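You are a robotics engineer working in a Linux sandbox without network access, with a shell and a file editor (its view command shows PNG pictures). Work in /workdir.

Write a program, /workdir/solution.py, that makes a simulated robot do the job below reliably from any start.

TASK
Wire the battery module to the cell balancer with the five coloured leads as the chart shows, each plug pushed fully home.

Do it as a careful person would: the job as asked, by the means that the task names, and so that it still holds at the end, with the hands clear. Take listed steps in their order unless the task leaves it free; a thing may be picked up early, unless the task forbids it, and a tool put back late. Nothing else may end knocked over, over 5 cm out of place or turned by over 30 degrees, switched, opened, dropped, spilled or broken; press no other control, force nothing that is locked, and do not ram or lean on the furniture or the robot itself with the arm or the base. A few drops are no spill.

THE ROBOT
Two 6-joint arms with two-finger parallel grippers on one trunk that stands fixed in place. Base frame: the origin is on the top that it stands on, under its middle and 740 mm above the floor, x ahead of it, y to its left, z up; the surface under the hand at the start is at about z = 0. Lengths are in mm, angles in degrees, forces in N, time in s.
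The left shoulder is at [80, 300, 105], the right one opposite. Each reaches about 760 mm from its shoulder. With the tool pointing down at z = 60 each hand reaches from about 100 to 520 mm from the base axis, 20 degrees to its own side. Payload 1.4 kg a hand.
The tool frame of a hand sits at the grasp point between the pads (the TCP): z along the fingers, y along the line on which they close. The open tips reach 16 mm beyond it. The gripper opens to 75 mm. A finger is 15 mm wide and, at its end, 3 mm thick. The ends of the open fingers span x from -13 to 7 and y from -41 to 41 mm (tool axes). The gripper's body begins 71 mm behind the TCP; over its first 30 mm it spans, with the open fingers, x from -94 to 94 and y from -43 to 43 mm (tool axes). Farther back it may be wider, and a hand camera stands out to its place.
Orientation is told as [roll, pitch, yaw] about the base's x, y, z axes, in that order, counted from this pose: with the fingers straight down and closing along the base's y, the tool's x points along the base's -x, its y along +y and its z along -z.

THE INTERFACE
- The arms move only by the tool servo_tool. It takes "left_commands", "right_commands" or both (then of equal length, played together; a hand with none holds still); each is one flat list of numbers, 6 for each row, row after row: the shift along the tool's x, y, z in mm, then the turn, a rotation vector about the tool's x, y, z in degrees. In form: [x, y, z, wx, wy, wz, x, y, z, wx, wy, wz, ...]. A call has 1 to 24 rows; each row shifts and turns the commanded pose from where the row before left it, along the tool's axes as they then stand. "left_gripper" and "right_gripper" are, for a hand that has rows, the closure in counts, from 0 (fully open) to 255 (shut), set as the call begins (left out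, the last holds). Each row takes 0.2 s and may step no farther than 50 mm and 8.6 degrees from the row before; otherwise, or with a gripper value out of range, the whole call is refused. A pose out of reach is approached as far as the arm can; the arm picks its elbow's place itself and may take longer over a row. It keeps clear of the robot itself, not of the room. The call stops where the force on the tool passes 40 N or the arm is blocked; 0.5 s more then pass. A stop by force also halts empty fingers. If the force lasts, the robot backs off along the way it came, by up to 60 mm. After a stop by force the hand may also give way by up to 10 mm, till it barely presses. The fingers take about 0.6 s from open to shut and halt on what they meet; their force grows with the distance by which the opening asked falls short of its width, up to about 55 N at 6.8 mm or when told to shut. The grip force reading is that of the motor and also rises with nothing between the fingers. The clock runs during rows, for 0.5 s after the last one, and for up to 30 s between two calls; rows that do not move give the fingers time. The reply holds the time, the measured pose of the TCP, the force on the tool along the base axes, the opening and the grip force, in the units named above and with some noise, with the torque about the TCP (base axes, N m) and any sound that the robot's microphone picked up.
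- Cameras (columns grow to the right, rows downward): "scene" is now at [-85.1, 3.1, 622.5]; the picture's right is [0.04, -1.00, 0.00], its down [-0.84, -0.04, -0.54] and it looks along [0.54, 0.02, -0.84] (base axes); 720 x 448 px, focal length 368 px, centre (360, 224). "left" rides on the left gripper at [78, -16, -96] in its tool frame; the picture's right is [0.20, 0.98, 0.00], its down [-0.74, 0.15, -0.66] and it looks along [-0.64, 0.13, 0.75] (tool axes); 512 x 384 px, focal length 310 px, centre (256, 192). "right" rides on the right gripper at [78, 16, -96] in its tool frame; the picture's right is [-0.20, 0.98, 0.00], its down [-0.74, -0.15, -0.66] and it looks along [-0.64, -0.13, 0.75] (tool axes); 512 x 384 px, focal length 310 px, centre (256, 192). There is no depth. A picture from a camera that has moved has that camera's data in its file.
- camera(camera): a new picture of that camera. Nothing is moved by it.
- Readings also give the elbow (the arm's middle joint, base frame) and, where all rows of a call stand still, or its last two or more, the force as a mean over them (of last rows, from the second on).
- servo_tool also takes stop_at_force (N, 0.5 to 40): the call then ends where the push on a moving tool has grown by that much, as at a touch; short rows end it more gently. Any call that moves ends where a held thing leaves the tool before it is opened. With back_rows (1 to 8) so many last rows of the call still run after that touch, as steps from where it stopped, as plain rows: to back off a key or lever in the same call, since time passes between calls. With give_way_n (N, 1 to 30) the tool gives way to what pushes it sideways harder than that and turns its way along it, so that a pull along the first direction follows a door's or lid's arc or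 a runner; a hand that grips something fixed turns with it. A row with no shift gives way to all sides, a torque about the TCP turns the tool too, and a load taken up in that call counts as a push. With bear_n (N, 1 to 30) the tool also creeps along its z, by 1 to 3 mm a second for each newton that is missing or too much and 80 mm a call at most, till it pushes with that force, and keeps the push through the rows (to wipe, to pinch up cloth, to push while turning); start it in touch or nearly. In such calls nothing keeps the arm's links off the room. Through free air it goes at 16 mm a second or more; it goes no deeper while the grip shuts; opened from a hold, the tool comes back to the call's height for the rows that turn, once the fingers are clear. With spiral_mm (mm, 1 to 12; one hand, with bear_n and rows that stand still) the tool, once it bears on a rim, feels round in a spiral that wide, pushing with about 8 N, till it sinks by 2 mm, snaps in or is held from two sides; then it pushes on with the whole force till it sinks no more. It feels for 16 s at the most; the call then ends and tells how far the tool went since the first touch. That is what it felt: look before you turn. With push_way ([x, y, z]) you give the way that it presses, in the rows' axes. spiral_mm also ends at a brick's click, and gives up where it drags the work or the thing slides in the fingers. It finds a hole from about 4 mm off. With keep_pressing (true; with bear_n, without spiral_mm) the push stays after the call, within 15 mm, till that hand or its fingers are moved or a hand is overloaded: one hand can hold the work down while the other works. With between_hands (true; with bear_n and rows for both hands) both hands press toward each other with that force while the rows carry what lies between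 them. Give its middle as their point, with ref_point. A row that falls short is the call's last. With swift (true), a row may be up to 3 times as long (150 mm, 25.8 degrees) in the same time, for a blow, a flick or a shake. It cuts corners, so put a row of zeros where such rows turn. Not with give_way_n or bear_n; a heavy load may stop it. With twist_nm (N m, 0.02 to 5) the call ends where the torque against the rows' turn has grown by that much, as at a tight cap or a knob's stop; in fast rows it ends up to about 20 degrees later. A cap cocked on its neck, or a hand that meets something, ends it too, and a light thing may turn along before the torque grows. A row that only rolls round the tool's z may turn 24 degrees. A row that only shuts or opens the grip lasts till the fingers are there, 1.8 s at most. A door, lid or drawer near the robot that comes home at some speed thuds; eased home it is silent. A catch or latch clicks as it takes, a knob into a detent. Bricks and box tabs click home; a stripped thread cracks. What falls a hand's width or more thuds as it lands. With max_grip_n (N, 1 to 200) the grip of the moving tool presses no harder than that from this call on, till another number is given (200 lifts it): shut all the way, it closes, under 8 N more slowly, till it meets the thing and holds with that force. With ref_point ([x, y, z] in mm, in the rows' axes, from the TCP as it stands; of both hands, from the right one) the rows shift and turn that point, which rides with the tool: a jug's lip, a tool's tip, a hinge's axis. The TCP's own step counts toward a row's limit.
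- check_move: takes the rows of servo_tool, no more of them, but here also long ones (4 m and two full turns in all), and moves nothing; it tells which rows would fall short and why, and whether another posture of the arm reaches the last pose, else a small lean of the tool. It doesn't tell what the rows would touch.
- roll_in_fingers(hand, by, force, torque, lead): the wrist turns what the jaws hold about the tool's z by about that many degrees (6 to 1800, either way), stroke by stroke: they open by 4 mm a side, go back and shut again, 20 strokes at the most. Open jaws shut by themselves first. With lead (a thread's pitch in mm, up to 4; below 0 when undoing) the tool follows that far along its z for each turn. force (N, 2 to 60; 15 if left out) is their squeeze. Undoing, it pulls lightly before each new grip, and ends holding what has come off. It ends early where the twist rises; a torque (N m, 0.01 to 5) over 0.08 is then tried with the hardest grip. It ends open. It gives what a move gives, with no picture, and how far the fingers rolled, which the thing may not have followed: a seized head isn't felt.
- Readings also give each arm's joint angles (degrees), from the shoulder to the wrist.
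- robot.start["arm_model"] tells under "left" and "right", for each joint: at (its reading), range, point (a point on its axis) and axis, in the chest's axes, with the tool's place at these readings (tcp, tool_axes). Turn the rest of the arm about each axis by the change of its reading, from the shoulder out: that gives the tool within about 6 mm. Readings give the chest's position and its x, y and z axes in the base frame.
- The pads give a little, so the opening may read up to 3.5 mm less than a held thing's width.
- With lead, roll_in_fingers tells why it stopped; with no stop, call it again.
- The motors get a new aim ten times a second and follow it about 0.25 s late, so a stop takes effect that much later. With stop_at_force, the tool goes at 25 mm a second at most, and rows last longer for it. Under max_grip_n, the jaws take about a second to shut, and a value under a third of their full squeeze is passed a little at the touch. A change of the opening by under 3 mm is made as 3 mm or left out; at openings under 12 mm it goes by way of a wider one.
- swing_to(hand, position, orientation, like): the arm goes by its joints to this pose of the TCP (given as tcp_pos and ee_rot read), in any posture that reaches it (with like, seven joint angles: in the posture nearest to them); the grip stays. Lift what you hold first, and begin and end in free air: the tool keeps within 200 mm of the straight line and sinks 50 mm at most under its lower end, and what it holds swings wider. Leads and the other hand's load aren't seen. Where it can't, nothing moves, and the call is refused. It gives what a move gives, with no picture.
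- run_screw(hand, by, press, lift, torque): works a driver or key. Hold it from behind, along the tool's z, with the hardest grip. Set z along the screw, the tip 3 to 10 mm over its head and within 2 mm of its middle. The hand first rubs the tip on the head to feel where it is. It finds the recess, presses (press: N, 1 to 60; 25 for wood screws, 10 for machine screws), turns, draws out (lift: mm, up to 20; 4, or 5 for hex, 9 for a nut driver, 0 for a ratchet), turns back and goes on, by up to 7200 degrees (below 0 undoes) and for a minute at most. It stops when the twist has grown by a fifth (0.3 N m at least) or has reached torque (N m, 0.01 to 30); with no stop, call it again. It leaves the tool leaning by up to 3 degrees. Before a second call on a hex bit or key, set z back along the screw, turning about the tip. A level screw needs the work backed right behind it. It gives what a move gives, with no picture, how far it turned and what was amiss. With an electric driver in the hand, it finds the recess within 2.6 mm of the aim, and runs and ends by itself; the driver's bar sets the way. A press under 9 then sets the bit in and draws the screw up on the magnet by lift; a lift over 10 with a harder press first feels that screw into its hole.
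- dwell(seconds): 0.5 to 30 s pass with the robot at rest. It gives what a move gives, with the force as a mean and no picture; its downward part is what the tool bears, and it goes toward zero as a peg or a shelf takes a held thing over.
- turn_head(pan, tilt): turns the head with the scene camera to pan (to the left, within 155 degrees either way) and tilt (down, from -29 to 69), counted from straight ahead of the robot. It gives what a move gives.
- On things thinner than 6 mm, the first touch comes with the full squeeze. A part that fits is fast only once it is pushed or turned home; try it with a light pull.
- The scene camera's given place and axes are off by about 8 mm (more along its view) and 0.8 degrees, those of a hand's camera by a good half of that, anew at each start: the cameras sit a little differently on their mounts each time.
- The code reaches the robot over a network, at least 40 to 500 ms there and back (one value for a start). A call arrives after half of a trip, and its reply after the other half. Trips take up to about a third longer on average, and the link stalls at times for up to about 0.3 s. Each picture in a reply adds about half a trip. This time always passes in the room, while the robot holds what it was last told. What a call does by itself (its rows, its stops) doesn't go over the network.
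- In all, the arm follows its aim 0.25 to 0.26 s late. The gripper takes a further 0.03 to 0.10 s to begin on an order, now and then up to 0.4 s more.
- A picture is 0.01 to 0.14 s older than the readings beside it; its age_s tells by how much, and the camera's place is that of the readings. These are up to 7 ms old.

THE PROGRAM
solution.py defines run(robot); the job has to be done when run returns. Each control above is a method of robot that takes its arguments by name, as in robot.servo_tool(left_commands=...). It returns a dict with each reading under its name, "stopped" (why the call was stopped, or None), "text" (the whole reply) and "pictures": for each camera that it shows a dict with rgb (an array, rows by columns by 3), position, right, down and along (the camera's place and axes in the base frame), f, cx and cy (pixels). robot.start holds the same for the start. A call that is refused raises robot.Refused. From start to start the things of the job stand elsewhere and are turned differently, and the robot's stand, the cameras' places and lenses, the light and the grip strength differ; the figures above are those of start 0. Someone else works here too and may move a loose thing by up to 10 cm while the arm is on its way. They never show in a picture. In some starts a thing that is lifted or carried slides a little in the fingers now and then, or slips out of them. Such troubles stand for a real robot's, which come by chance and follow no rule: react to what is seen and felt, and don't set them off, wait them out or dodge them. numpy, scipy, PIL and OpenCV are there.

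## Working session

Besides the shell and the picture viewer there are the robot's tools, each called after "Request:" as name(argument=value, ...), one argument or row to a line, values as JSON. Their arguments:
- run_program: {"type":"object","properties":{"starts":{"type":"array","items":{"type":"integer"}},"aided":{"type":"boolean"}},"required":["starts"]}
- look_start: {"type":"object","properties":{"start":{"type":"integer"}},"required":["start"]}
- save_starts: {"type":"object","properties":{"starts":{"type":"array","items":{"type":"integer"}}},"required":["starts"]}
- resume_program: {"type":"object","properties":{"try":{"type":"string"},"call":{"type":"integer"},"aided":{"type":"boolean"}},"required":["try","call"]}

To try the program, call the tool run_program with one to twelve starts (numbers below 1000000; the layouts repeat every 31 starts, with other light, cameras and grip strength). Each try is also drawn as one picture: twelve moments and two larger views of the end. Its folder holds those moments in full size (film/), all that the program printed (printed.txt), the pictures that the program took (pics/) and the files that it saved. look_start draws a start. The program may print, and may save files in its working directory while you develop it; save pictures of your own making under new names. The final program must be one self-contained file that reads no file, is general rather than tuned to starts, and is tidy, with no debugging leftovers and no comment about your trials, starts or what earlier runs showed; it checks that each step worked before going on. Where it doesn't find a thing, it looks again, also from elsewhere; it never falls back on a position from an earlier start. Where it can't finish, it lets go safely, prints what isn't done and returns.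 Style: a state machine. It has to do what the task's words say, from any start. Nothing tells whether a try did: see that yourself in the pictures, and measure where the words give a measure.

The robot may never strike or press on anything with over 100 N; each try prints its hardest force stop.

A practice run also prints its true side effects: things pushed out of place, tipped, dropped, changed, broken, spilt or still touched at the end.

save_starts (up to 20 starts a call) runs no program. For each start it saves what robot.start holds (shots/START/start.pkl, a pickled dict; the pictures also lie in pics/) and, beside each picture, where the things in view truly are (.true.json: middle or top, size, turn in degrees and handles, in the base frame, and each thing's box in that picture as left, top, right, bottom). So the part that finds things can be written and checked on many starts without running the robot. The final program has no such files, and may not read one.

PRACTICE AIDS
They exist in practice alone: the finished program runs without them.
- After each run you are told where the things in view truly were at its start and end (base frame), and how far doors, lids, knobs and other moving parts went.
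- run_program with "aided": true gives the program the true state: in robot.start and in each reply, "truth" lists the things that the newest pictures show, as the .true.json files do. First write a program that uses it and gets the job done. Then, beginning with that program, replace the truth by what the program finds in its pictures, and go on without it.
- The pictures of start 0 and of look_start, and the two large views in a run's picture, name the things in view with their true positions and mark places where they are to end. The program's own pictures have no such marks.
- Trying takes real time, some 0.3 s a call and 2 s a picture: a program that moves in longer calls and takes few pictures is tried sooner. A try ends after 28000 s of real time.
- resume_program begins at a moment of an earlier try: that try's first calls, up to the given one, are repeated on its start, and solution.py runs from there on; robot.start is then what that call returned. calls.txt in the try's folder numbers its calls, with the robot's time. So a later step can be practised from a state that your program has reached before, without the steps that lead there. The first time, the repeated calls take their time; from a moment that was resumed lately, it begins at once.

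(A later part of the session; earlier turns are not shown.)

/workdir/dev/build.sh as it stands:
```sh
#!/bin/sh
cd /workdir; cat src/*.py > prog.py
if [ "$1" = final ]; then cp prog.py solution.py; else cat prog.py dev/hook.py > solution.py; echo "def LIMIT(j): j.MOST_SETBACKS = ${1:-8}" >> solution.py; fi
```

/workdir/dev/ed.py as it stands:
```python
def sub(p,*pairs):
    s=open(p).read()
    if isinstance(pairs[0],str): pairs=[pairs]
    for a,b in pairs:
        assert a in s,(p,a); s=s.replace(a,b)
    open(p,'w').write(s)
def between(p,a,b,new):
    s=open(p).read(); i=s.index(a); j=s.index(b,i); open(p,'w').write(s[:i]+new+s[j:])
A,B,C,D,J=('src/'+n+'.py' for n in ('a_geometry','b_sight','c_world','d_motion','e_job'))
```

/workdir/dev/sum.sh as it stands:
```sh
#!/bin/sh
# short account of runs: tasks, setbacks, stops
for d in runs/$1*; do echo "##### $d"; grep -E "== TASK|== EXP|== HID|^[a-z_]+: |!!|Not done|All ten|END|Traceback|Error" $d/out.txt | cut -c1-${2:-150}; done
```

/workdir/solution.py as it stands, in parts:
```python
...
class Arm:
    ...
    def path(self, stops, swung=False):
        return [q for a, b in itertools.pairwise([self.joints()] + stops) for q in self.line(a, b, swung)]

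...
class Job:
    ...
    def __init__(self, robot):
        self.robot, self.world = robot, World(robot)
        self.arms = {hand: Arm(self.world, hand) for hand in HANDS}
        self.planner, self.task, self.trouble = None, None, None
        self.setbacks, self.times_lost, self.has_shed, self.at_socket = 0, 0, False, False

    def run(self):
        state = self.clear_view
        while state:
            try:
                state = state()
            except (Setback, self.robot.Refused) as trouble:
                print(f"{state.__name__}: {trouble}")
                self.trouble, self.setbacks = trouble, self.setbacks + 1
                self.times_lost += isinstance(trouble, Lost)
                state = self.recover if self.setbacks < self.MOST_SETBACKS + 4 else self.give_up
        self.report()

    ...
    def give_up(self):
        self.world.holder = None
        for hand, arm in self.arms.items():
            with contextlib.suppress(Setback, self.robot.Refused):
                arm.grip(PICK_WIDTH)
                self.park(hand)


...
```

Request:
run_program(
  starts=[257,260,249,250,271,277,269,252],
  aided=true,
)

```text
start 257: the program ran to its end; ended at 967 s after 472 calls; force stops 0; side effects: none; picture: runs/030_start257/film.png
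truly, at the start (base frame, mm): black balance lead middle [206.0, 185.0, 4.0]; black banana plug middle [312.0, 212.0, 6.0], turned -94.0 degrees; black banana plug middle [307.0, 143.0, 6.0], turned -95.0 degrees; white balance lead middle [248.0, -53.0, 4.0]; white banana plug middle [321.0, -15.0, 6.0], turned -54.0 degrees; white banana plug middle [363.0, -71.0, 6.0], turned -54.0 degrees; yellow balance lead middle [243.0, 402.0, 2.0]; yellow banana plug middle [350.0, 378.0, 6.0], turned -122.0 degrees; yellow banana plug middle [313.0, 318.0, 6.0], turned -122.0 degrees; blue balance lead middle [146.0, -81.0, 3.0]; blue banana plug middle [255.0, -68.0, 6.0], turned -102.0 degrees; blue banana plug middle [241.0, -136.0, 6.0], turned -102.0 degrees; red balance lead middle [278.0, 135.0, 2.0]; red banana plug middle [387.0, 146.0, 6.0], turned -103.0 degrees; red banana plug middle [372.0, 78.0, 6.0], turned -103.0 degrees; tapped module middle [516.0, 175.0, 57.0], turned -83.0 degrees
truly, at the end (base frame, mm): black balance lead middle [329.0, 137.0, 20.0]; black banana plug middle [430.0, 233.0, 40.0], turned -82.0 degrees; black banana plug middle [410.0, 30.0, 40.0], turned -90.0 degrees; white balance lead middle [350.0, 91.0, 26.0]; white banana plug middle [410.0, -4.0, 40.0], turned -90.0 degrees; white banana plug middle [435.0, 199.0, 40.0], turned -82.0 degrees; yellow balance lead middle [340.0, 68.0, 35.0]; yellow banana plug middle [410.0, -38.0, 40.0], turned -91.0 degrees; yellow banana plug middle [439.0, 165.0, 40.0], turned -83.0 degrees; blue balance lead middle [334.0, 33.0, 28.0]; blue banana plug middle [444.0, 131.0, 40.0], turned -83.0 degrees; blue banana plug middle [410.0, -72.0, 40.0], turned -90.0 degrees; red balance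 lead middle [337.0, 2.0, 24.0]; red banana plug middle [448.0, 98.0, 40.0], turned -83.0 degrees; red banana plug middle [410.0, -106.0, 40.0], turned -90.0 degrees
seated 10 setbacks 4

start 260: the program ran to its end; ended at 799 s after 460 calls; force stops 0; side effects: none; picture: runs/030_start260/film.png
truly, at the start (base frame, mm): black balance lead middle [251.0, 89.0, 2.0]; black banana plug middle [358.0, 113.0, 6.0], turned -96.0 degrees; black banana plug middle [351.0, 43.0, 6.0], turned -96.0 degrees; white balance lead middle [247.0, -98.0, 3.0]; white banana plug middle [355.0, -121.0, 6.0], turned -120.0 degrees; white banana plug middle [318.0, -183.0, 6.0], turned -120.0 degrees; yellow balance lead middle [296.0, 249.0, 2.0]; yellow banana plug middle [404.0, 271.0, 6.0], turned -97.0 degrees; yellow banana plug middle [395.0, 202.0, 6.0], turned -97.0 degrees; blue balance lead middle [298.0, -354.0, 2.0]; blue banana plug middle [361.0, -263.0, 6.0], turned -53.0 degrees; blue banana plug middle [403.0, -319.0, 6.0], turned -53.0 degrees; red balance lead middle [260.0, -52.0, 3.0]; red banana plug middle [346.0, -8.0, 6.0], turned -82.0 degrees; red banana plug middle [375.0, -45.0, 6.0], turned -75.0 degrees; tapped module middle [525.0, 81.0, 57.0], turned -84.0 degrees
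truly, at the end (base frame, mm): black balance lead middle [336.0, 39.0, 20.0]; black banana plug middle [441.0, 140.0, 40.0], turned -84.0 degrees; black banana plug middle [410.0, -70.0, 40.0], turned -90.0 degrees; white balance lead middle [338.0, 3.0, 21.0]; white banana plug middle [445.0, 106.0, 40.0], turned -84.0 degrees; white banana plug middle [410.0, -104.0, 40.0], turned -90.0 degrees; yellow balance lead middle [350.0, -27.0, 32.0]; yellow banana plug middle [410.0, -138.0, 40.0], turned -91.0 degrees; yellow banana plug middle [448.0, 72.0, 40.0], turned -84.0 degrees; blue balance lead middle [349.0, -59.0, 37.0]; blue banana plug middle [410.0, -172.0, 40.0], turned -90.0 degrees; blue banana plug middle [452.0, 38.0, 40.0], turned -83.0 degrees; red balance lead middle [345.0, -95.0, 18.0]; red banana plug middle [455.0, 5.0, 40.0], turned -84.0 degrees; red banana plug middle [410.0, -206.0, 40.0], turned -90.0 degrees
seated 10 setbacks 1

start 249: the program ran to its end; ended at 839 s after 459 calls; force stops 0; side effects: none; picture: runs/030_start249/film.png
truly, at the start (base frame, mm): black balance lead middle [250.0, 1.0, 2.0]; black banana plug middle [353.0, 39.0, 6.0], turned -88.0 degrees; black banana plug middle [355.0, -31.0, 6.0], turned -88.0 degrees; white balance lead middle [169.0, -165.0, 2.0]; white banana plug middle [260.0, -103.0, 6.0], turned -74.0 degrees; white banana plug middle [279.0, -170.0, 6.0], turned -74.0 degrees; yellow balance lead middle [350.0, 276.0, 2.0]; yellow banana plug middle [458.0, 298.0, 6.0], turned -97.0 degrees; yellow banana plug middle [449.0, 229.0, 6.0], turned -97.0 degrees; blue balance lead middle [324.0, -246.0, 2.0]; blue banana plug middle [428.0, -282.0, 6.0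], turned -128.0 degrees; blue banana plug middle [385.0, -337.0, 6.0], turned -128.0 degrees; red balance lead middle [262.0, -121.0, 4.0]; red banana plug middle [358.0, -69.0, 6.0], turned -78.0 degrees; red banana plug middle [372.0, -138.0, 6.0], turned -78.0 degrees; tapped module middle [514.0, 79.0, 57.0], turned -89.0 degrees
truly, at the end (base frame, mm): black balance lead middle [336.0, 42.0, 18.0]; black banana plug middle [436.0, 147.0, 40.0], turned -89.0 degrees; black banana plug middle [410.0, -70.0, 40.0], turned -90.0 degrees; white balance lead middle [336.0, 10.0, 22.0]; white banana plug middle [437.0, 113.0, 40.0], turned -89.0 degrees; white banana plug middle [410.0, -104.0, 40.0], turned -90.0 degrees; yellow balance lead middle [343.0, -23.0, 29.0]; yellow banana plug middle [410.0, -138.0, 40.0], turned -91.0 degrees; yellow banana plug middle [437.0, 79.0, 40.0], turned -89.0 degrees; blue balance lead middle [343.0, -59.0, 34.0]; blue banana plug middle [410.0, -172.0, 40.0], turned -90.0 degrees; blue banana plug middle [437.0, 45.0, 40.0], turned -90.0 degrees; red balance lead middle [336.0, -92.0, 20.0]; red banana plug middle [438.0, 11.0, 40.0], turned -89.0 degrees; red banana plug middle [410.0, -206.0, 40.0], turned -90.0 degrees
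seated 10 setbacks 4

start 250: the program ran to its end; ended at 771 s after 478 calls; force stops 0; side effects: none; picture: runs/030_start250/film.png
truly, at the start (base frame, mm): black balance lead middle [273.0, 57.0, 2.0]; black banana plug middle [380.0, 79.0, 6.0], turned -97.0 degrees; black banana plug middle [372.0, 10.0, 6.0], turned -97.0 degrees; white balance lead middle [248.0, -161.0, 2.0]; white banana plug middle [358.0, -160.0, 6.0], turned -108.0 degrees; white banana plug middle [336.0, -227.0, 6.0], turned -108.0 degrees; yellow balance lead middle [291.0, 280.0, 2.0]; yellow banana plug middle [400.0, 260.0, 6.0], turned -119.0 degrees; yellow banana plug middle [366.0, 199.0, 6.0], turned -119.0 degrees; blue balance lead middle [348.0, -304.0, 2.0]; blue banana plug middle [462.0, -313.0, 6.0], turned -122.0 degrees; blue banana plug middle [425.0, -372.0, 6.0], turned -122.0 degrees; red balance lead middle [230.0, -101.0, 4.0]; red banana plug middle [324.0, -42.0, 6.0], turned -77.0 degrees; red banana plug middle [339.0, -110.0, 6.0], turned -75.0 degrees; tapped module middle [524.0, 23.0, 57.0], turned -85.0 degrees
truly, at the end (base frame, mm): black balance lead middle [335.0, -14.0, 20.0]; black banana plug middle [441.0, 83.0, 40.0], turned -85.0 degrees; black banana plug middle [410.0, -120.0, 40.0], turned -90.0 degrees; white balance lead middle [336.0, -48.0, 21.0]; white banana plug middle [444.0, 50.0, 40.0], turned -85.0 degrees; white banana plug middle [410.0, -154.0, 40.0], turned -90.0 degrees; yellow balance lead middle [352.0, -82.0, 33.0]; yellow banana plug middle [410.0, -188.0, 40.0], turned -91.0 degrees; yellow banana plug middle [447.0, 16.0, 40.0], turned -85.0 degrees; blue balance lead middle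 [348.0, -116.0, 36.0]; blue banana plug middle [410.0, -222.0, 40.0], turned -90.0 degrees; blue banana plug middle [450.0, -18.0, 40.0], turned -85.0 degrees; red balance lead middle [342.0, -146.0, 19.0]; red banana plug middle [453.0, -52.0, 40.0], turned -85.0 degrees; red banana plug middle [410.0, -256.0, 40.0], turned -90.0 degrees
seated 10 setbacks 3

start 271: the program ran to its end; ended at 894 s after 456 calls; force stops 0; side effects: none; picture: runs/030_start271/film.png
truly, at the start (base frame, mm): black balance lead middle [208.0, 103.0, 2.0]; black banana plug middle [315.0, 126.0, 6.0], turned -97.0 degrees; black banana plug middle [307.0, 56.0, 6.0], turned -97.0 degrees; white balance lead middle [252.0, -107.0, 2.0]; white banana plug middle [367.0, -113.0, 6.0], turned -120.0 degrees; white banana plug middle [331.0, -173.0, 6.0], turned -120.0 degrees; yellow balance lead middle [316.0, 229.0, 2.0]; yellow banana plug middle [414.0, 278.0, 6.0], turned -82.0 degrees; yellow banana plug middle [423.0, 209.0, 6.0], turned -82.0 degrees; blue balance lead middle [335.0, -301.0, 2.0]; blue banana plug middle [441.0, -269.0, 6.0], turned -92.0 degrees; blue banana plug middle [439.0, -339.0, 6.0], turned -92.0 degrees; red balance lead middle [203.0, -14.0, 2.0]; red banana plug middle [311.0, 8.0, 6.0], turned -97.0 degrees; red banana plug middle [302.0, -62.0, 6.0], turned -97.0 degrees; tapped module middle [498.0, 73.0, 57.0], turned -86.0 degrees
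truly, at the end (base frame, mm): black balance lead middle [322.0, 33.0, 20.0]; black banana plug middle [416.0, 135.0, 40.0], turned -86.0 degrees; black banana plug middle [410.0, -70.0, 40.0], turned -90.0 degrees; white balance lead middle [326.0, 1.0, 34.0]; white banana plug middle [418.0, 101.0, 40.0], turned 94.0 degrees; white banana plug middle [410.0, -104.0, 40.0], turned 90.0 degrees; yellow balance lead middle [335.0, -32.0, 32.0]; yellow banana plug middle [410.0, -138.0, 40.0], turned -91.0 degrees; yellow banana plug middle [421.0, 67.0, 40.0], turned -86.0 degrees; blue balance lead middle [337.0, -67.0, 33.0]; blue banana plug middle [410.0, -172.0, 40.0], turned -90.0 degrees; blue banana plug middle [423.0, 33.0, 40.0], turned -86.0 degrees; red balance lead middle [328.0, -102.0, 18.0]; red banana plug middle [426.0, -1.0, 40.0], turned -86.0 degrees; red banana plug middle [410.0, -206.0, 40.0], turned -90.0 degrees
seated 10 setbacks 3

start 277: the program ran to its end; ended at 776 s after 442 calls; force stops 1, the hardest at 40 N; side effects: none; picture: runs/030_start277/film.png
truly, at the start (base frame, mm): black balance lead middle [349.0, 252.0, 3.0]; black banana plug middle [447.0, 213.0, 6.0], turned -128.0 degrees; black banana plug middle [415.0, 162.0, 6.0], turned -132.0 degrees; white balance lead middle [203.0, 71.0, 2.0]; white banana plug middle [307.0, 37.0, 6.0], turned -127.0 degrees; white banana plug middle [266.0, -19.0, 6.0], turned -127.0 degrees; yellow balance lead middle [511.0, 359.0, 2.0]; yellow banana plug middle [592.0, 284.0, 6.0], turned -151.0 degrees; yellow banana plug middle [531.0, 251.0, 6.0], turned -151.0 degrees; blue balance lead middle [150.0, -45.0, 2.0]; blue banana plug middle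 [251.0, -88.0, 6.0], turned -132.0 degrees; blue banana plug middle [205.0, -140.0, 6.0], turned -132.0 degrees; red balance lead middle [298.0, 177.0, 2.0]; red banana plug middle [389.0, 117.0, 6.0], turned -141.0 degrees; red banana plug middle [334.0, 73.0, 6.0], turned -142.0 degrees; tapped module middle [568.0, 64.0, 57.0], turned -117.0 degrees
truly, at the end (base frame, mm): black balance lead middle [382.0, 133.0, 25.0]; black banana plug middle [530.0, 159.0, 40.0], turned -117.0 degrees; black banana plug middle [382.0, 14.0, 40.0], turned -135.0 degrees; white balance lead middle [366.0, 119.0, 25.0]; white banana plug middle [515.0, 129.0, 40.0], turned -118.0 degrees; white banana plug middle [358.0, -10.0, 40.0], turned -135.0 degrees; yellow balance lead middle [360.0, 82.0, 32.0]; yellow banana plug middle [334.0, -34.0, 40.0], turned -135.0 degrees; yellow banana plug middle [499.0, 99.0, 40.0], turned -117.0 degrees; blue balance lead middle [339.0, 62.0, 37.0]; blue banana plug middle [310.0, -58.0, 40.0], turned -135.0 degrees; blue banana plug middle [484.0, 68.0, 40.0], turned -117.0 degrees; red balance lead middle [315.0, 41.0, 19.0]; red banana plug middle [469.0, 38.0, 40.0], turned -117.0 degrees; red banana plug middle [286.0, -82.0, 40.0], turned -134.0 degrees
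seated 10 setbacks 4

start 269: the program ran to its end; ended at 656 s after 402 calls; force stops 0; side effects: none; picture: runs/030_start269/film.png
truly, at the start (base frame, mm): black balance lead middle [240.0, -16.0, 2.0]; black banana plug middle [338.0, 34.0, 6.0], turned -82.0 degrees; black banana plug middle [348.0, -35.0, 6.0], turned -82.0 degrees; white balance lead middle [216.0, -233.0, 2.0]; white banana plug middle [325.0, -200.0, 6.0], turned -91.0 degrees; white banana plug middle [314.0, -269.0, 6.0], turned -91.0 degrees; yellow balance lead middle [212.0, 105.0, 2.0]; yellow banana plug middle [304.0, 166.0, 6.0], turned -75.0 degrees; yellow banana plug middle [322.0, 99.0, 6.0], turned -75.0 degrees; blue balance lead middle [288.0, -338.0, 2.0]; blue banana plug middle [394.0, -369.0, 6.0], turned -125.0 degrees; blue banana plug middle [354.0, -427.0, 6.0], turned -125.0 degrees; red balance lead middle [267.0, -125.0, 2.0]; red banana plug middle [358.0, -74.0, 6.0], turned -79.0 degrees; red banana plug middle [381.0, -139.0, 6.0], turned -84.0 degrees; tapped module middle [501.0, -22.0, 57.0], turned -80.0 degrees
truly, at the end (base frame, mm): black balance lead middle [320.0, -73.0, 19.0]; black banana plug middle [414.0, 32.0, 40.0], turned -80.0 degrees; black banana plug middle [410.0, -170.0, 40.0], turned -90.0 degrees; white balance lead middle [322.0, -110.0, 21.0]; white banana plug middle [419.0, -2.0, 40.0], turned -80.0 degrees; white banana plug middle [410.0, -204.0, 40.0], turned -90.0 degrees; yellow balance lead middle [339.0, -138.0, 32.0]; yellow banana plug middle [410.0, -238.0, 40.0], turned -90.0 degrees; yellow banana plug middle [425.0, -35.0, 40.0], turned -80.0 degrees; blue balance lead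 middle [339.0, -169.0, 35.0]; blue banana plug middle [410.0, -272.0, 40.0], turned -90.0 degrees; blue banana plug middle [431.0, -69.0, 40.0], turned -80.0 degrees; red balance lead middle [332.0, -202.0, 19.0]; red banana plug middle [437.0, -102.0, 40.0], turned -80.0 degrees; red banana plug middle [410.0, -306.0, 40.0], turned -89.0 degrees
seated 10 setbacks 1

start 252: the program ran to its end; ended at 925 s after 504 calls; force stops 0; side effects: none; picture: runs/030_start252/film.png
truly, at the start (base frame, mm): black balance lead middle [193.0, 160.0, 2.0]; black banana plug middle [303.0, 164.0, 6.0], turned -106.0 degrees; black banana plug middle [284.0, 97.0, 6.0], turned -106.0 degrees; white balance lead middle [182.0, -80.0, 2.0]; white banana plug middle [287.0, -47.0, 6.0], turned -91.0 degrees; white banana plug middle [286.0, -116.0, 6.0], turned -91.0 degrees; yellow balance lead middle [332.0, 308.0, 2.0]; yellow banana plug middle [431.0, 355.0, 6.0], turned -83.0 degrees; yellow banana plug middle [440.0, 286.0, 6.0], turned -83.0 degrees; blue balance lead middle [213.0, -250.0, 2.0]; blue banana plug middle [285.0, -167.0, 6.0], turned -59.0 degrees; blue banana plug middle [321.0, -227.0, 6.0], turned -59.0 degrees; red balance lead middle [211.0, 32.0, 2.0]; red banana plug middle [319.0, 56.0, 6.0], turned -96.0 degrees; red banana plug middle [312.0, -14.0, 6.0], turned -96.0 degrees; tapped module middle [465.0, 132.0, 57.0], turned -83.0 degrees
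truly, at the end (base frame, mm): black balance lead middle [280.0, 85.0, 19.0]; black banana plug middle [380.0, 190.0, 40.0], turned -83.0 degrees; black banana plug middle [360.0, -20.0, 40.0], turned -90.0 degrees; white balance lead middle [282.0, 52.0, 20.0]; white banana plug middle [384.0, 156.0, 40.0], turned -83.0 degrees; white banana plug middle [360.0, -54.0, 40.0], turned -90.0 degrees; yellow balance lead middle [302.0, 16.0, 31.0]; yellow banana plug middle [360.0, -88.0, 40.0], turned -90.0 degrees; yellow banana plug middle [388.0, 123.0, 40.0], turned -83.0 degrees; blue balance lead middle [329.0, 2.0, 29.0]; blue banana plug middle [393.0, 89.0, 40.0], turned -83.0 degrees; blue banana plug middle [360.0, -122.0, 40.0], turned -91.0 degrees; red balance lead middle [289.0, -39.0, 23.0]; red banana plug middle [397.0, 55.0, 40.0], turned -83.0 degrees; red banana plug middle [360.0, -156.0, 40.0], turned -91.0 degrees
seated 10 setbacks 4
```

```bash
cd /workdir && sh dev/sum.sh 030 150 | grep -v "TASK Plugg\|EXPECT\|HIDDEN\|TASK Drawi\|All ten"; grep -c "heard snap" runs/030*/out.txt | tr '\n' ' '
```

```text
##### runs/030_start249
      !! stop stopped in row 2 (left hand): the held thing left the tool; the commanded pose is now the measured one
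      !! stop stopped in row 3 (right hand): the held thing left the tool; the commanded pose is now the measured one
      !! stop stopped in row 3 (right hand): the held thing left the tool; the commanded pose is now the measured one
gaps: module bla[-0.3 -0.1] red[-0.2 -0.1] whi[-0.1 -0.1] yel[-0.3 -0.2] blu[-0.1 -0. ]
gaps: balancer bla[-0.2 -0.1 -0.3] red[ 0.2 -0.1  0.1] whi[-0.1 -0.1 -0. ] yel[-0.1 -0.2  0. ] blu[-0.  -0.4 -0.3]
END t 838.6 cpu 103 setbacks 4
##### runs/030_start250
      !! stop stopped in row 1 (right hand): the held thing left the tool; the commanded pose is now the measured one
  == TASK Press white cover 1.0 (416 -153 40 h-0) left balancer lean 0 cost 0
gaps: module bla[-0.2 -0.3 -0.  -0.1] red[-0.2 -0.1 -0.4 -0.1] whi[-0.2 -0.3 -0.1 -0.2] yel[-0.2 -0.2  0.  -0.1] blu[-0.1 -0.  -0.2 -0.2]
gaps: balancer bla[-0.2 -0.2 -0.1] red[ 0.2 -0.  -0. ] whi[ 0.1 -0.1  0. ] yel[0.2 0.1 0.1] blu[-0.2 -0.2 -0.2]
END t 770.8 cpu 62 setbacks 3
##### runs/030_start252
enter: the plug has slipped in the fingers
gaps: module bla[-0.5 -0.  -0. ] red[ 0.  -0.2 -0.2] whi[-0.3 -0.1 -0.1] yel[-0.2 -0.1 -0.2] blu[-0.  -0.4 -0.4]
gaps: balancer bla[-0.1 -0.1 -0. ] red[-0.3 -0.3 -0.1] whi[ 0.1 -0.1  0.1] yel[ 0.  -0.   0.1] blu[-0.2 -0.4 -0.1]
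END t 925.3 cpu 131 setbacks 4
##### runs/030_start257
      !! stop stopped in row 2 (left hand): the held thing left the tool; the commanded pose is now the measured one
draw_clear: the arm was stopped
gaps: module bla[-0.3 -0.1 -0.1] red[-0.2 -0.4 -0.3] whi[-0.3 -0.1 -0.2] yel[-0.3 -0.2 -0.3] blu[-0.3 -0.5 -0.4]
gaps: balancer bla[-0.5 -0.3 -0.3] red[ 0.  -0.1 -0.1] whi[-0.4 -0.1  0. ] yel[-0.3 -0.2 -0.1] blu[-0.1 -0.2 -0. ]
END t 967.1 cpu 80 setbacks 4
##### runs/030_start260
gaps: module bla[-0.3 -0. ] red[-0.2 -0.1] whi[-0.3 -0.2] yel[-0.2 -0.2] blu[-0.2 -0.3]
gaps: balancer bla[-0.1 -0.1  0.1] red[ 0.  -0.1  0.1] whi[-0.6 -0.1  0.2] yel[ 0.2 -0.   0.1] blu[-0.  -0.  -0.1]
END t 798.6 cpu 56 setbacks 1
##### runs/030_start269
      !! stop stopped in row 2 (right hand): the held thing left the tool; the commanded pose is now the measured one
gaps: module bla[-0.3 -0.4 -0.3 -0.3] red[-0.2 -0.  -0.1 -0.1] whi[-0.3 -0.3 -0.2 -0.1] yel[-0.3 -0.2 -0.1 -0.2] blu[-0.5 -0.2 -0.4 -0.4]
gaps: balancer bla[-0.3 -0.2 -0.2] red[ 0.1 -0.1 -0. ] whi[-0.3 -0.2 -0.2] yel[-0.1 -0.2 -0.1] blu[-0.1 -0.4 -0.3]
END t 655.9 cpu 50 setbacks 1
##### runs/030_start271
  == TASK Press white cover 1.0 (429 -102 40 h-0) left balancer lean 0 cost 0
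gaps: module bla[-0.3 -0.2] red[-0.1 -0. ] whi[-0.1 -0.1] yel[-0.2 -0.2] blu[-0.2 -0.1]
gaps: balancer bla[ 0.  -0.1 -0.1] red[0.  0.1 0. ] whi[ 0.1  0.  -0.4] yel[ 0.2 -0.   0. ] blu[-0.2 -0.6 -0.3]
END t 894.0 cpu 60 setbacks 3
##### runs/030_start277
      !! stop stopped in row 2 (left hand): the held thing left the tool; the commanded pose is now the measured one
      !! stop stopped in row 2 (left hand): the force on the tool passed its limit at 40 N (the readings are from after the 
lift: the hand is held back
      !! stop stopped in row 3 (left hand): the held thing left the tool; the commanded pose is now the measured one
gaps: module bla[-0.5 -0.  -0. ] red[-0.4 -0.5 -0.3] whi[-0.3 -0.1 -0.1] yel[-0.3 -0.4 -0.3] blu[ 0.  -0.1  0. ]
gaps: balancer bla[0.2 0.2 0.3 0.3] red[-0.1  0.   0.  -0.1] whi[0.5 0.4 0.7 0.5] yel[-0.2 -0.2  0.  -0.1] blu[-0.4 -0.3 -0.2 -0.2]
END t 776.3 cpu 54 setbacks 4
runs/030_start249/out.txt:10 runs/030_start250/out.txt:10 runs/030_start252/out.txt:10 runs/030_start257/out.txt:10 runs/030_start260/out.txt:10 runs/030_start269/out.txt:10 runs/030_start271/out.txt:10 runs/030_start277/out.txt:10 
```

```bash
cd /workdir && python3 - <<'E'
import sys; sys.path.insert(0,'dev')
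from ed import *
sub(J,("""        self.setbacks, self.times_lost, self.has_shed, self.at_socket = 0, 0, False, False

    def run(self):""","""        self.setbacks, self.times_lost, self.has_shed, self.at_socket = 0, 0, False, False
        # A picture that is too poor to be worked out is a setback like any other.
        self.troubles = (Setback, robot.Refused, ValueError, IndexError, cv2.error)

    def run(self):"""),
("            except (Setback, self.robot.Refused) as trouble:","            except self.troubles as trouble:"),
("            with contextlib.suppress(Setback, self.robot.Refused):","            with contextlib.suppress(*self.troubles):"))
E
sh dev/build.sh final && rm -rf tmp/src_031 && cp -r src tmp/src_031 && python3 -c "import solution" && grep -n "#" solution.py | cut -c1-170 && grep -n "print(\|open(\|truth" solution.py | cut -c1-170; wc solution.py; md5sum solution.py
```

```text
29:# ---------------------------------------------------------------- geometry
239:# ---------------------------------------------------------------- sight
246:# Points of an outline, the way along it and out of it, and the colour channel and its outward slope there.
660:    # Spreads of a plug's pose about its grip place: when first seen and by how much it may have moved, on the table and in the hand.
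664:    # A plug lies flat or, more rarely, rests on its pin or on its boot.
666:    # Angles by which a plug may have swung in the fingers, each with the merit that a fit can reach by chance.
890:# ---------------------------------------------------------------- motion
1148:# ---------------------------------------------------------------- job
1152:# A cable is pinched only lightly: the thin fingertips would dig into it if they shut all the way.
1159:# Poses from which to look at a lying plug: the tool's pitch in degrees, and how far back and up from the grip.
1161:# Aims for the pin, aside and up from the middle of the hole.
1164:# Forces with which to feel for the hole. A pin that is in sinks by GIVE between them; one on the rim reads DEPTH_ON_RIM.
1166:# Pushes along the socket, aside and up.
1169:# A plug that stands out by less than the first gap is home, by less than the second it is past its snap.
1172:# A plug on the table, its cable, and whether it is seen itself or only that cable.
1174:# Plugging: take the plug that lies at `place` with this grip, and push it into a box with the hand leaning.
1176:# Pressing: take a new hold of a plug that sticks in its socket, and push it home.
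1178:# Drawing: take hold of a lead at `place`, and lay that part of it down at `goal`. The grips are those at either end.
1180:# A way to shift a lead from a hold to a goal, with the places where its loose plugs will then lie.
1276:    # ---- the order of work
1327:    # ---- ways to do it
1367:    # ---- drawing a lead clear
1482:        # A picture that is too poor to be worked out is a setback like any other.
1532:    # ---- getting ready
1572:    # ---- choosing the next plug
1647:    # ---- taking it
1718:    # ---- plugging it in
1867:    # ---- getting out of trouble
1491:                print(f"{state.__name__}: {trouble}")
1507:        print("Not done: " + ", ".join(f"{colour} lead to the {name}" for colour, name in missing) if missing else "All ten plugs are home.")
1554:        print("The boxes or the chart could not be made out.")
1797:            print(f"The {task.colour} plug hasn't snapped into the {task.box} yet.")
1862:                    print(f"The {colour} plug doesn't look home in the {box}.")
  1922  11939 100984 solution.py
6192bcf29c28910d8f7027aa21b033e1  solution.py
```

Request:
run_program(
  starts=[1000,1001,1002,1003,1004,1005,1006,1007],
)

```text
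start 1000: the program ran to its end; ended at 858 s after 441 calls; force stops 0; side effects: none; picture: runs/031_start1000/film.png
truly, at the start (base frame, mm): black balance lead middle [215.0, 89.0, 3.0]; black banana plug middle [321.0, 120.0, 6.0], turned -92.0 degrees; black banana plug middle [318.0, 50.0, 6.0], turned -92.0 degrees; white balance lead middle [242.0, -174.0, 2.0]; white banana plug middle [333.0, -113.0, 6.0], turned -75.0 degrees; white banana plug middle [352.0, -180.0, 6.0], turned -75.0 degrees; yellow balance lead middle [220.0, 259.0, 2.0]; yellow banana plug middle [326.0, 230.0, 6.0], turned -124.0 degrees; yellow banana plug middle [287.0, 172.0, 6.0], turned -124.0 degrees; blue balance lead middle [380.0, -317.0, 2.0]; blue banana plug middle [474.0, -259.0, 6.0], turned -77.0 degrees; blue banana plug middle [489.0, -327.0, 6.0], turned -77.0 degrees; red balance lead middle [248.0, 46.0, 2.0]; red banana plug middle [351.0, 84.0, 6.0], turned -89.0 degrees; red banana plug middle [353.0, 14.0, 6.0], turned -89.0 degrees; tapped module middle [487.0, 87.0, 57.0], turned -84.0 degrees
truly, at the end (base frame, mm): black balance lead middle [318.0, 35.0, 19.0]; black banana plug middle [404.0, 147.0, 40.0], turned -84.0 degrees; black banana plug middle [410.0, -70.0, 40.0], turned -90.0 degrees; white balance lead middle [332.0, -1.0, 33.0]; white banana plug middle [410.0, -104.0, 40.0], turned -90.0 degrees; white banana plug middle [407.0, 113.0, 40.0], turned -84.0 degrees; yellow balance lead middle [348.0, -45.0, 30.0]; yellow banana plug middle [411.0, 79.0, 40.0], turned -84.0 degrees; yellow banana plug middle [410.0, -138.0, 40.0], turned -90.0 degrees; blue balance lead middle [335.0, -63.0, 35.0]; blue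 banana plug middle [410.0, -172.0, 40.0], turned -90.0 degrees; blue banana plug middle [414.0, 46.0, 40.0], turned -84.0 degrees; red balance lead middle [325.0, -98.0, 19.0]; red banana plug middle [418.0, 12.0, 40.0], turned -84.0 degrees; red banana plug middle [410.0, -206.0, 40.0], turned -90.0 degrees
All ten plugs are home.

start 1001: the program ran to its end; ended at 796 s after 475 calls; force stops 0; side effects: none; picture: runs/031_start1001/film.png
truly, at the start (base frame, mm): black balance lead middle [206.0, 185.0, 4.0]; black banana plug middle [312.0, 212.0, 6.0], turned -94.0 degrees; black banana plug middle [307.0, 143.0, 6.0], turned -95.0 degrees; white balance lead middle [248.0, -53.0, 4.0]; white banana plug middle [321.0, -15.0, 6.0], turned -54.0 degrees; white banana plug middle [363.0, -71.0, 6.0], turned -54.0 degrees; yellow balance lead middle [243.0, 402.0, 2.0]; yellow banana plug middle [350.0, 378.0, 6.0], turned -122.0 degrees; yellow banana plug middle [313.0, 318.0, 6.0], turned -122.0 degrees; blue balance lead middle [146.0, -81.0, 3.0]; blue banana plug middle [255.0, -68.0, 6.0], turned -102.0 degrees; blue banana plug middle [241.0, -136.0, 6.0], turned -102.0 degrees; red balance lead middle [278.0, 135.0, 2.0]; red banana plug middle [387.0, 146.0, 6.0], turned -103.0 degrees; red banana plug middle [372.0, 78.0, 6.0], turned -103.0 degrees; tapped module middle [516.0, 175.0, 57.0], turned -83.0 degrees
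truly, at the end (base frame, mm): black balance lead middle [330.0, 138.0, 20.0]; black banana plug middle [431.0, 233.0, 40.0], turned -82.0 degrees; black banana plug middle [410.0, 30.0, 40.0], turned -90.0 degrees; white balance lead middle [354.0, 83.0, 25.0]; white banana plug middle [410.0, -4.0, 40.0], turned -90.0 degrees; white banana plug middle [435.0, 199.0, 40.0], turned -82.0 degrees; yellow balance lead middle [351.0, 66.0, 33.0]; yellow banana plug middle [410.0, -38.0, 40.0], turned -90.0 degrees; yellow banana plug middle [439.0, 165.0, 40.0], turned -82.0 degrees; blue balance lead middle [346.0, 28.0, 35.0]; blue banana plug middle [410.0, -72.0, 40.0], turned -90.0 degrees; blue banana plug middle [444.0, 131.0, 40.0], turned -82.0 degrees; red balance lead middle [339.0, 13.0, 34.0]; red banana plug middle [448.0, 98.0, 40.0], turned -83.0 degrees; red banana plug middle [410.0, -106.0, 40.0], turned -91.0 degrees
survey: the module isn't in sight
survey: the module isn't in sight
The red plug doesn't look home in the module.
All ten plugs are home.

start 1002: the program ran to its end; ended at 1143 s after 571 calls; force stops 0; side effects: none; picture: runs/031_start1002/film.png
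truly, at the start (base frame, mm): black balance lead middle [256.0, 80.0, 4.0]; black banana plug middle [359.0, 122.0, 6.0], turned -84.0 degrees; black banana plug middle [361.0, 52.0, 6.0], turned -87.0 degrees; white balance lead middle [224.0, -159.0, 2.0]; white banana plug middle [327.0, -121.0, 6.0], turned -88.0 degrees; white banana plug middle [329.0, -191.0, 6.0], turned -88.0 degrees; yellow balance lead middle [304.0, 247.0, 2.0]; yellow banana plug middle [412.0, 227.0, 6.0], turned -119.0 degrees; yellow banana plug middle [378.0, 166.0, 6.0], turned -119.0 degrees; blue balance lead middle [325.0, -299.0, 2.0]; blue banana plug middle [424.0, -251.0, 6.0], turned -83.0 degrees; blue banana plug middle [433.0, -320.0, 6.0], turned -83.0 degrees; red balance lead middle [235.0, -7.0, 3.0]; red banana plug middle [336.0, 13.0, 6.0], turned -101.0 degrees; red banana plug middle [339.0, -58.0, 6.0], turned -99.0 degrees; tapped module middle [487.0, 78.0, 57.0], turned -90.0 degrees
truly, at the end (base frame, mm): black balance lead middle [322.0, 38.0, 19.0]; black banana plug middle [410.0, 146.0, 40.0], turned -90.0 degrees; black banana plug middle [410.0, -70.0, 40.0], turned -90.0 degrees; white balance lead middle [321.0, 3.0, 21.0]; white banana plug middle [410.0, 112.0, 40.0], turned -90.0 degrees; white banana plug middle [410.0, -104.0, 40.0], turned -90.0 degrees; yellow balance lead middle [331.0, -23.0, 31.0]; yellow banana plug middle [410.0, -138.0, 40.0], turned -91.0 degrees; yellow banana plug middle [410.0, 78.0, 40.0], turned -90.0 degrees; blue balance lead middle [334.0, -60.0, 31.0]; blue banana plug middle [410.0, -172.0, 40.0], turned -90.0 degrees; blue banana plug middle [410.0, 44.0, 40.0], turned -89.0 degrees; red balance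 lead middle [323.0, -95.0, 18.0]; red banana plug middle [410.0, 10.0, 40.0], turned -90.0 degrees; red banana plug middle [410.0, -206.0, 40.0], turned -90.0 degrees
All ten plugs are home.

start 1003: the program ran to its end; ended at 770 s after 486 calls; force stops 0; side effects: none; picture: runs/031_start1003/film.png
truly, at the start (base frame, mm): black balance lead middle [265.0, 152.0, 2.0]; black banana plug middle [369.0, 186.0, 6.0], turned -90.0 degrees; black banana plug middle [369.0, 116.0, 6.0], turned -90.0 degrees; white balance lead middle [190.0, -83.0, 2.0]; white banana plug middle [298.0, -62.0, 6.0], turned -97.0 degrees; white banana plug middle [289.0, -131.0, 6.0], turned -97.0 degrees; yellow balance lead middle [296.0, 284.0, 2.0]; yellow banana plug middle [406.0, 292.0, 6.0], turned -104.0 degrees; yellow banana plug middle [389.0, 225.0, 6.0], turned -104.0 degrees; blue balance lead middle [328.0, -249.0, 2.0]; blue banana plug middle [437.0, -249.0, 6.0], turned -109.0 degrees; blue banana plug middle [415.0, -315.0, 6.0], turned -109.0 degrees; red balance lead middle [261.0, 44.0, 2.0]; red banana plug middle [369.0, 65.0, 6.0], turned -98.0 degrees; red banana plug middle [360.0, -4.0, 6.0], turned -98.0 degrees; tapped module middle [525.0, 129.0, 57.0], turned -88.0 degrees
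truly, at the end (base frame, mm): black balance lead middle [340.0, 95.0, 20.0]; black banana plug middle [446.0, 195.0, 40.0], turned -88.0 degrees; black banana plug middle [410.0, -20.0, 40.0], turned -90.0 degrees; white balance lead middle [354.0, 53.0, 31.0]; white banana plug middle [410.0, -54.0, 40.0], turned -90.0 degrees; white banana plug middle [447.0, 161.0, 40.0], turned -88.0 degrees; yellow balance lead middle [349.0, 30.0, 29.0]; yellow banana plug middle [410.0, -88.0, 40.0], turned -91.0 degrees; yellow banana plug middle [448.0, 127.0, 40.0], turned -88.0 degrees; blue balance lead middle [354.0, -7.0, 33.0]; blue banana plug middle [410.0, -122.0, 40.0], turned -90.0 degrees; blue banana plug middle [449.0, 93.0, 40.0], turned -88.0 degrees; red balance lead middle [343.0, -43.0, 18.0]; red banana plug middle [450.0, 59.0, 40.0], turned -88.0 degrees; red banana plug middle [410.0, -156.0, 40.0], turned -90.0 degrees
carry: the plug has slipped in the fingers
All ten plugs are home.

start 1004: the program ran to its end; ended at 800 s after 458 calls; force stops 0; side effects: none; picture: runs/031_start1004/film.png
truly, at the start (base frame, mm): black balance lead middle [251.0, 89.0, 2.0]; black banana plug middle [358.0, 113.0, 6.0], turned -96.0 degrees; black banana plug middle [351.0, 43.0, 6.0], turned -96.0 degrees; white balance lead middle [247.0, -98.0, 3.0]; white banana plug middle [355.0, -121.0, 6.0], turned -120.0 degrees; white banana plug middle [318.0, -183.0, 6.0], turned -120.0 degrees; yellow balance lead middle [296.0, 249.0, 2.0]; yellow banana plug middle [404.0, 271.0, 6.0], turned -97.0 degrees; yellow banana plug middle [395.0, 202.0, 6.0], turned -97.0 degrees; blue balance lead middle [298.0, -354.0, 2.0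]; blue banana plug middle [361.0, -263.0, 6.0], turned -53.0 degrees; blue banana plug middle [403.0, -319.0, 6.0], turned -53.0 degrees; red balance lead middle [260.0, -52.0, 3.0]; red banana plug middle [346.0, -8.0, 6.0], turned -82.0 degrees; red banana plug middle [375.0, -45.0, 6.0], turned -75.0 degrees; tapped module middle [525.0, 81.0, 57.0], turned -84.0 degrees
truly, at the end (base frame, mm): black balance lead middle [336.0, 40.0, 20.0]; black banana plug middle [441.0, 140.0, 40.0], turned -84.0 degrees; black banana plug middle [410.0, -70.0, 40.0], turned -90.0 degrees; white balance lead middle [338.0, 3.0, 20.0]; white banana plug middle [445.0, 106.0, 40.0], turned -84.0 degrees; white banana plug middle [410.0, -104.0, 40.0], turned -90.0 degrees; yellow balance lead middle [351.0, -28.0, 32.0]; yellow banana plug middle [410.0, -138.0, 40.0], turned -91.0 degrees; yellow banana plug middle [448.0, 72.0, 40.0], turned -84.0 degrees; blue balance lead middle [349.0, -59.0, 37.0]; blue banana plug middle [410.0, -172.0, 40.0], turned -90.0 degrees; blue banana plug middle [452.0, 39.0, 40.0], turned -85.0 degrees; red balance lead middle [345.0, -95.0, 18.0]; red banana plug middle [456.0, 5.0, 40.0], turned -84.0 degrees; red banana plug middle [410.0, -206.0, 40.0], turned -90.0 degrees
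lift: the arm was stopped
All ten plugs are home.

start 1005: the program ran to its end; ended at 880 s after 458 calls; force stops 0; side effects: none; picture: runs/031_start1005/film.png
truly, at the start (base frame, mm): black balance lead middle [238.0, 118.0, 6.0]; black banana plug middle [341.0, 160.0, 6.0], turned -81.0 degrees; black banana plug middle [341.0, 98.0, 6.0], turned -86.0 degrees; white balance lead middle [263.0, -84.0, 2.0]; white banana plug middle [370.0, -59.0, 6.0], turned -96.0 degrees; white banana plug middle [363.0, -129.0, 6.0], turned -96.0 degrees; yellow balance lead middle [253.0, 216.0, 2.0]; yellow banana plug middle [320.0, 302.0, 6.0], turned -56.0 degrees; yellow banana plug middle [360.0, 245.0, 6.0], turned -62.0 degrees; blue balance lead middle [317.0, -194.0, 2.0]; blue banana plug middle [423.0, -225.0, 6.0], turned -125.0 degrees; blue banana plug middle [382.0, -282.0, 6.0], turned -125.0 degrees; red balance lead middle [248.0, 27.0, 3.0]; red banana plug middle [354.0, 53.0, 6.0], turned -93.0 degrees; red banana plug middle [349.0, -15.0, 6.0], turned -94.0 degrees; tapped module middle [494.0, 126.0, 57.0], turned -85.0 degrees
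truly, at the end (base frame, mm): black balance lead middle [324.0, 75.0, 16.0]; black banana plug middle [411.0, 187.0, 40.0], turned -85.0 degrees; black banana plug middle [410.0, -20.0, 40.0], turned -90.0 degrees; white balance lead middle [323.0, 42.0, 19.0]; white banana plug middle [414.0, 153.0, 40.0], turned -85.0 degrees; white banana plug middle [410.0, -54.0, 40.0], turned -90.0 degrees; yellow balance lead middle [333.0, 16.0, 32.0]; yellow banana plug middle [410.0, -88.0, 40.0], turned -90.0 degrees; yellow banana plug middle [417.0, 120.0, 40.0], turned -85.0 degrees; blue balance lead middle [333.0, -19.0, 35.0]; blue banana plug middle [410.0, -122.0, 40.0], turned -90.0 degrees; blue banana plug middle [420.0, 85.0, 40.0], turned -84.0 degrees; red balance lead middle [341.0, -56.0, 20.0]; red banana plug middle [423.0, 52.0, 40.0], turned -85.0 degrees; red banana plug middle [410.0, -156.0, 40.0], turned -90.0 degrees
let_go: a pose is out of reach
All ten plugs are home.

start 1006: the program ran to its end; ended at 761 s after 441 calls; force stops 0; side effects: none; picture: runs/031_start1006/film.png
truly, at the start (base frame, mm): black balance lead middle [213.0, 121.0, 2.0]; black banana plug middle [322.0, 136.0, 6.0], turned -101.0 degrees; black banana plug middle [309.0, 68.0, 6.0], turned -101.0 degrees; white balance lead middle [182.0, -106.0, 3.0]; white banana plug middle [276.0, -49.0, 6.0], turned -78.0 degrees; white banana plug middle [291.0, -118.0, 6.0], turned -77.0 degrees; yellow balance lead middle [347.0, 306.0, 2.0]; yellow banana plug middle [456.0, 291.0, 6.0], turned -116.0 degrees; yellow banana plug middle [425.0, 229.0, 6.0], turned -116.0 degrees; blue balance lead middle [340.0, -319.0, 2.0]; blue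 banana plug middle [448.0, -300.0, 6.0], turned -98.0 degrees; blue banana plug middle [438.0, -369.0, 6.0], turned -98.0 degrees; red balance lead middle [255.0, -21.0, 2.0]; red banana plug middle [364.0, -6.0, 6.0], turned -101.0 degrees; red banana plug middle [351.0, -75.0, 6.0], turned -101.0 degrees; tapped module middle [486.0, 76.0, 57.0], turned -92.0 degrees
truly, at the end (base frame, mm): black balance lead middle [323.0, 40.0, 19.0]; black banana plug middle [411.0, 147.0, 40.0], turned -92.0 degrees; black banana plug middle [410.0, -70.0, 40.0], turned -90.0 degrees; white balance lead middle [322.0, 3.0, 21.0]; white banana plug middle [410.0, 113.0, 40.0], turned -92.0 degrees; white banana plug middle [410.0, -104.0, 40.0], turned -90.0 degrees; yellow balance lead middle [330.0, -23.0, 31.0]; yellow banana plug middle [410.0, -138.0, 40.0], turned -91.0 degrees; yellow banana plug middle [409.0, 79.0, 40.0], turned -92.0 degrees; blue balance lead middle [332.0, -58.0, 31.0]; blue banana plug middle [410.0, -172.0, 40.0], turned -90.0 degrees; blue banana plug middle [407.0, 45.0, 40.0], turned -91.0 degrees; red balance lead middle [321.0, -96.0, 17.0]; red banana plug middle [406.0, 11.0, 40.0], turned -92.0 degrees; red banana plug middle [410.0, -206.0, 40.0], turned -90.0 degrees
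All ten plugs are home.

start 1007: the program ran to its end; ended at 961 s after 543 calls; force stops 0; side effects: none; picture: runs/031_start1007/film.png
truly, at the start (base frame, mm): black balance lead middle [229.0, 74.0, 2.0]; black banana plug middle [331.0, 106.0, 6.0], turned -88.0 degrees; black banana plug middle [335.0, 36.0, 6.0], turned -96.0 degrees; white balance lead middle [258.0, -191.0, 2.0]; white banana plug middle [337.0, -115.0, 6.0], turned -65.0 degrees; white banana plug middle [367.0, -179.0, 6.0], turned -65.0 degrees; yellow balance lead middle [247.0, 235.0, 2.0]; yellow banana plug middle [348.0, 280.0, 6.0], turned -85.0 degrees; yellow banana plug middle [354.0, 210.0, 6.0], turned -85.0 degrees; blue balance lead middle [284.0, -350.0, 2.0]; blue banana plug middle [372.0, -285.0, 6.0], turned -72.0 degrees; blue banana plug middle [394.0, -351.0, 6.0], turned -72.0 degrees; red balance lead middle [251.0, -30.0, 2.0]; red banana plug middle [355.0, 5.0, 6.0], turned -90.0 degrees; red banana plug middle [355.0, -65.0, 6.0], turned -90.0 degrees; tapped module middle [469.0, 81.0, 57.0], turned -89.0 degrees
truly, at the end (base frame, mm): black balance lead middle [313.0, 36.0, 20.0]; black banana plug middle [391.0, 148.0, 40.0], turned -89.0 degrees; black banana plug middle [410.0, -70.0, 40.0], turned -90.0 degrees; white balance lead middle [334.0, -5.0, 30.0]; white banana plug middle [410.0, -104.0, 40.0], turned -90.0 degrees; white banana plug middle [391.0, 114.0, 40.0], turned -89.0 degrees; yellow balance lead middle [322.0, -28.0, 33.0]; yellow banana plug middle [410.0, -138.0, 40.0], turned -90.0 degrees; yellow banana plug middle [392.0, 80.0, 40.0], turned -89.0 degrees; blue balance lead middle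 [324.0, -60.0, 31.0]; blue banana plug middle [410.0, -172.0, 40.0], turned -90.0 degrees; blue banana plug middle [392.0, 46.0, 40.0], turned -89.0 degrees; red balance lead middle [314.0, -100.0, 18.0]; red banana plug middle [392.0, 12.0, 40.0], turned -89.0 degrees; red banana plug middle [410.0, -206.0, 40.0], turned -90.0 degrees
enter: the plug has slipped in the fingers
grasp: the fingers don't have the barrel
All ten plugs are home.
```

```bash
cd /workdir && ls runs/031_start1004 runs/031_start1004/film | head -40; head -c 600 runs/031_start1004/calls.txt; echo; for s in 1000 1001 1002 1003 1004 1005 1006 1007; do echo "## $s"; grep -i "stop\|thud\|reach" runs/031_start$s/calls.txt | cut -c1-200 | head -8; done
```

```text
runs/031_start1004:
calls.txt
film
film.png
pics
printed.txt
solution.py

runs/031_start1004/film:
00_0s.png
01_42s.png
02_80s.png
03_126s.png
04_173s.png
05_239s.png
06_323s.png
07_424s.png
08_549s.png
09_633s.png
10_714s.png
11_800s.png
1 4.9 s servo_tool
2 5.1 s camera
3 10.6 s servo_tool
4 10.9 s camera
5 12.6 s turn_head
6 12.8 s camera
7 16.0 s turn_head
8 21.6 s servo_tool
9 23.9 s servo_tool
10 24.2 s camera
11 34.8 s servo_tool
12 35.0 s camera
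13 42.5 s servo_tool
14 43.8 s servo_tool
15 49.4 s servo_tool
16 50.3 s servo_tool
17 50.5 s camera
18 58.2 s servo_tool
19 58.4 s camera
20 64.5 s servo_tool
21 66.2 s servo_tool
22 66.4 s camera
23 73.6 s servo_tool
24 75.1 s servo_tool
25 75.3 s camera
26 78.2 s servo_tool
27 78.4 s camera
28 80.3 s servo_tool
29 82.0 s servo_tool
30 83.5 s servo_tool
31 85.2 s servo_tool
32
## 1000
## 1001
## 1002
## 1003
## 1004
## 1005
## 1006
## 1007
```

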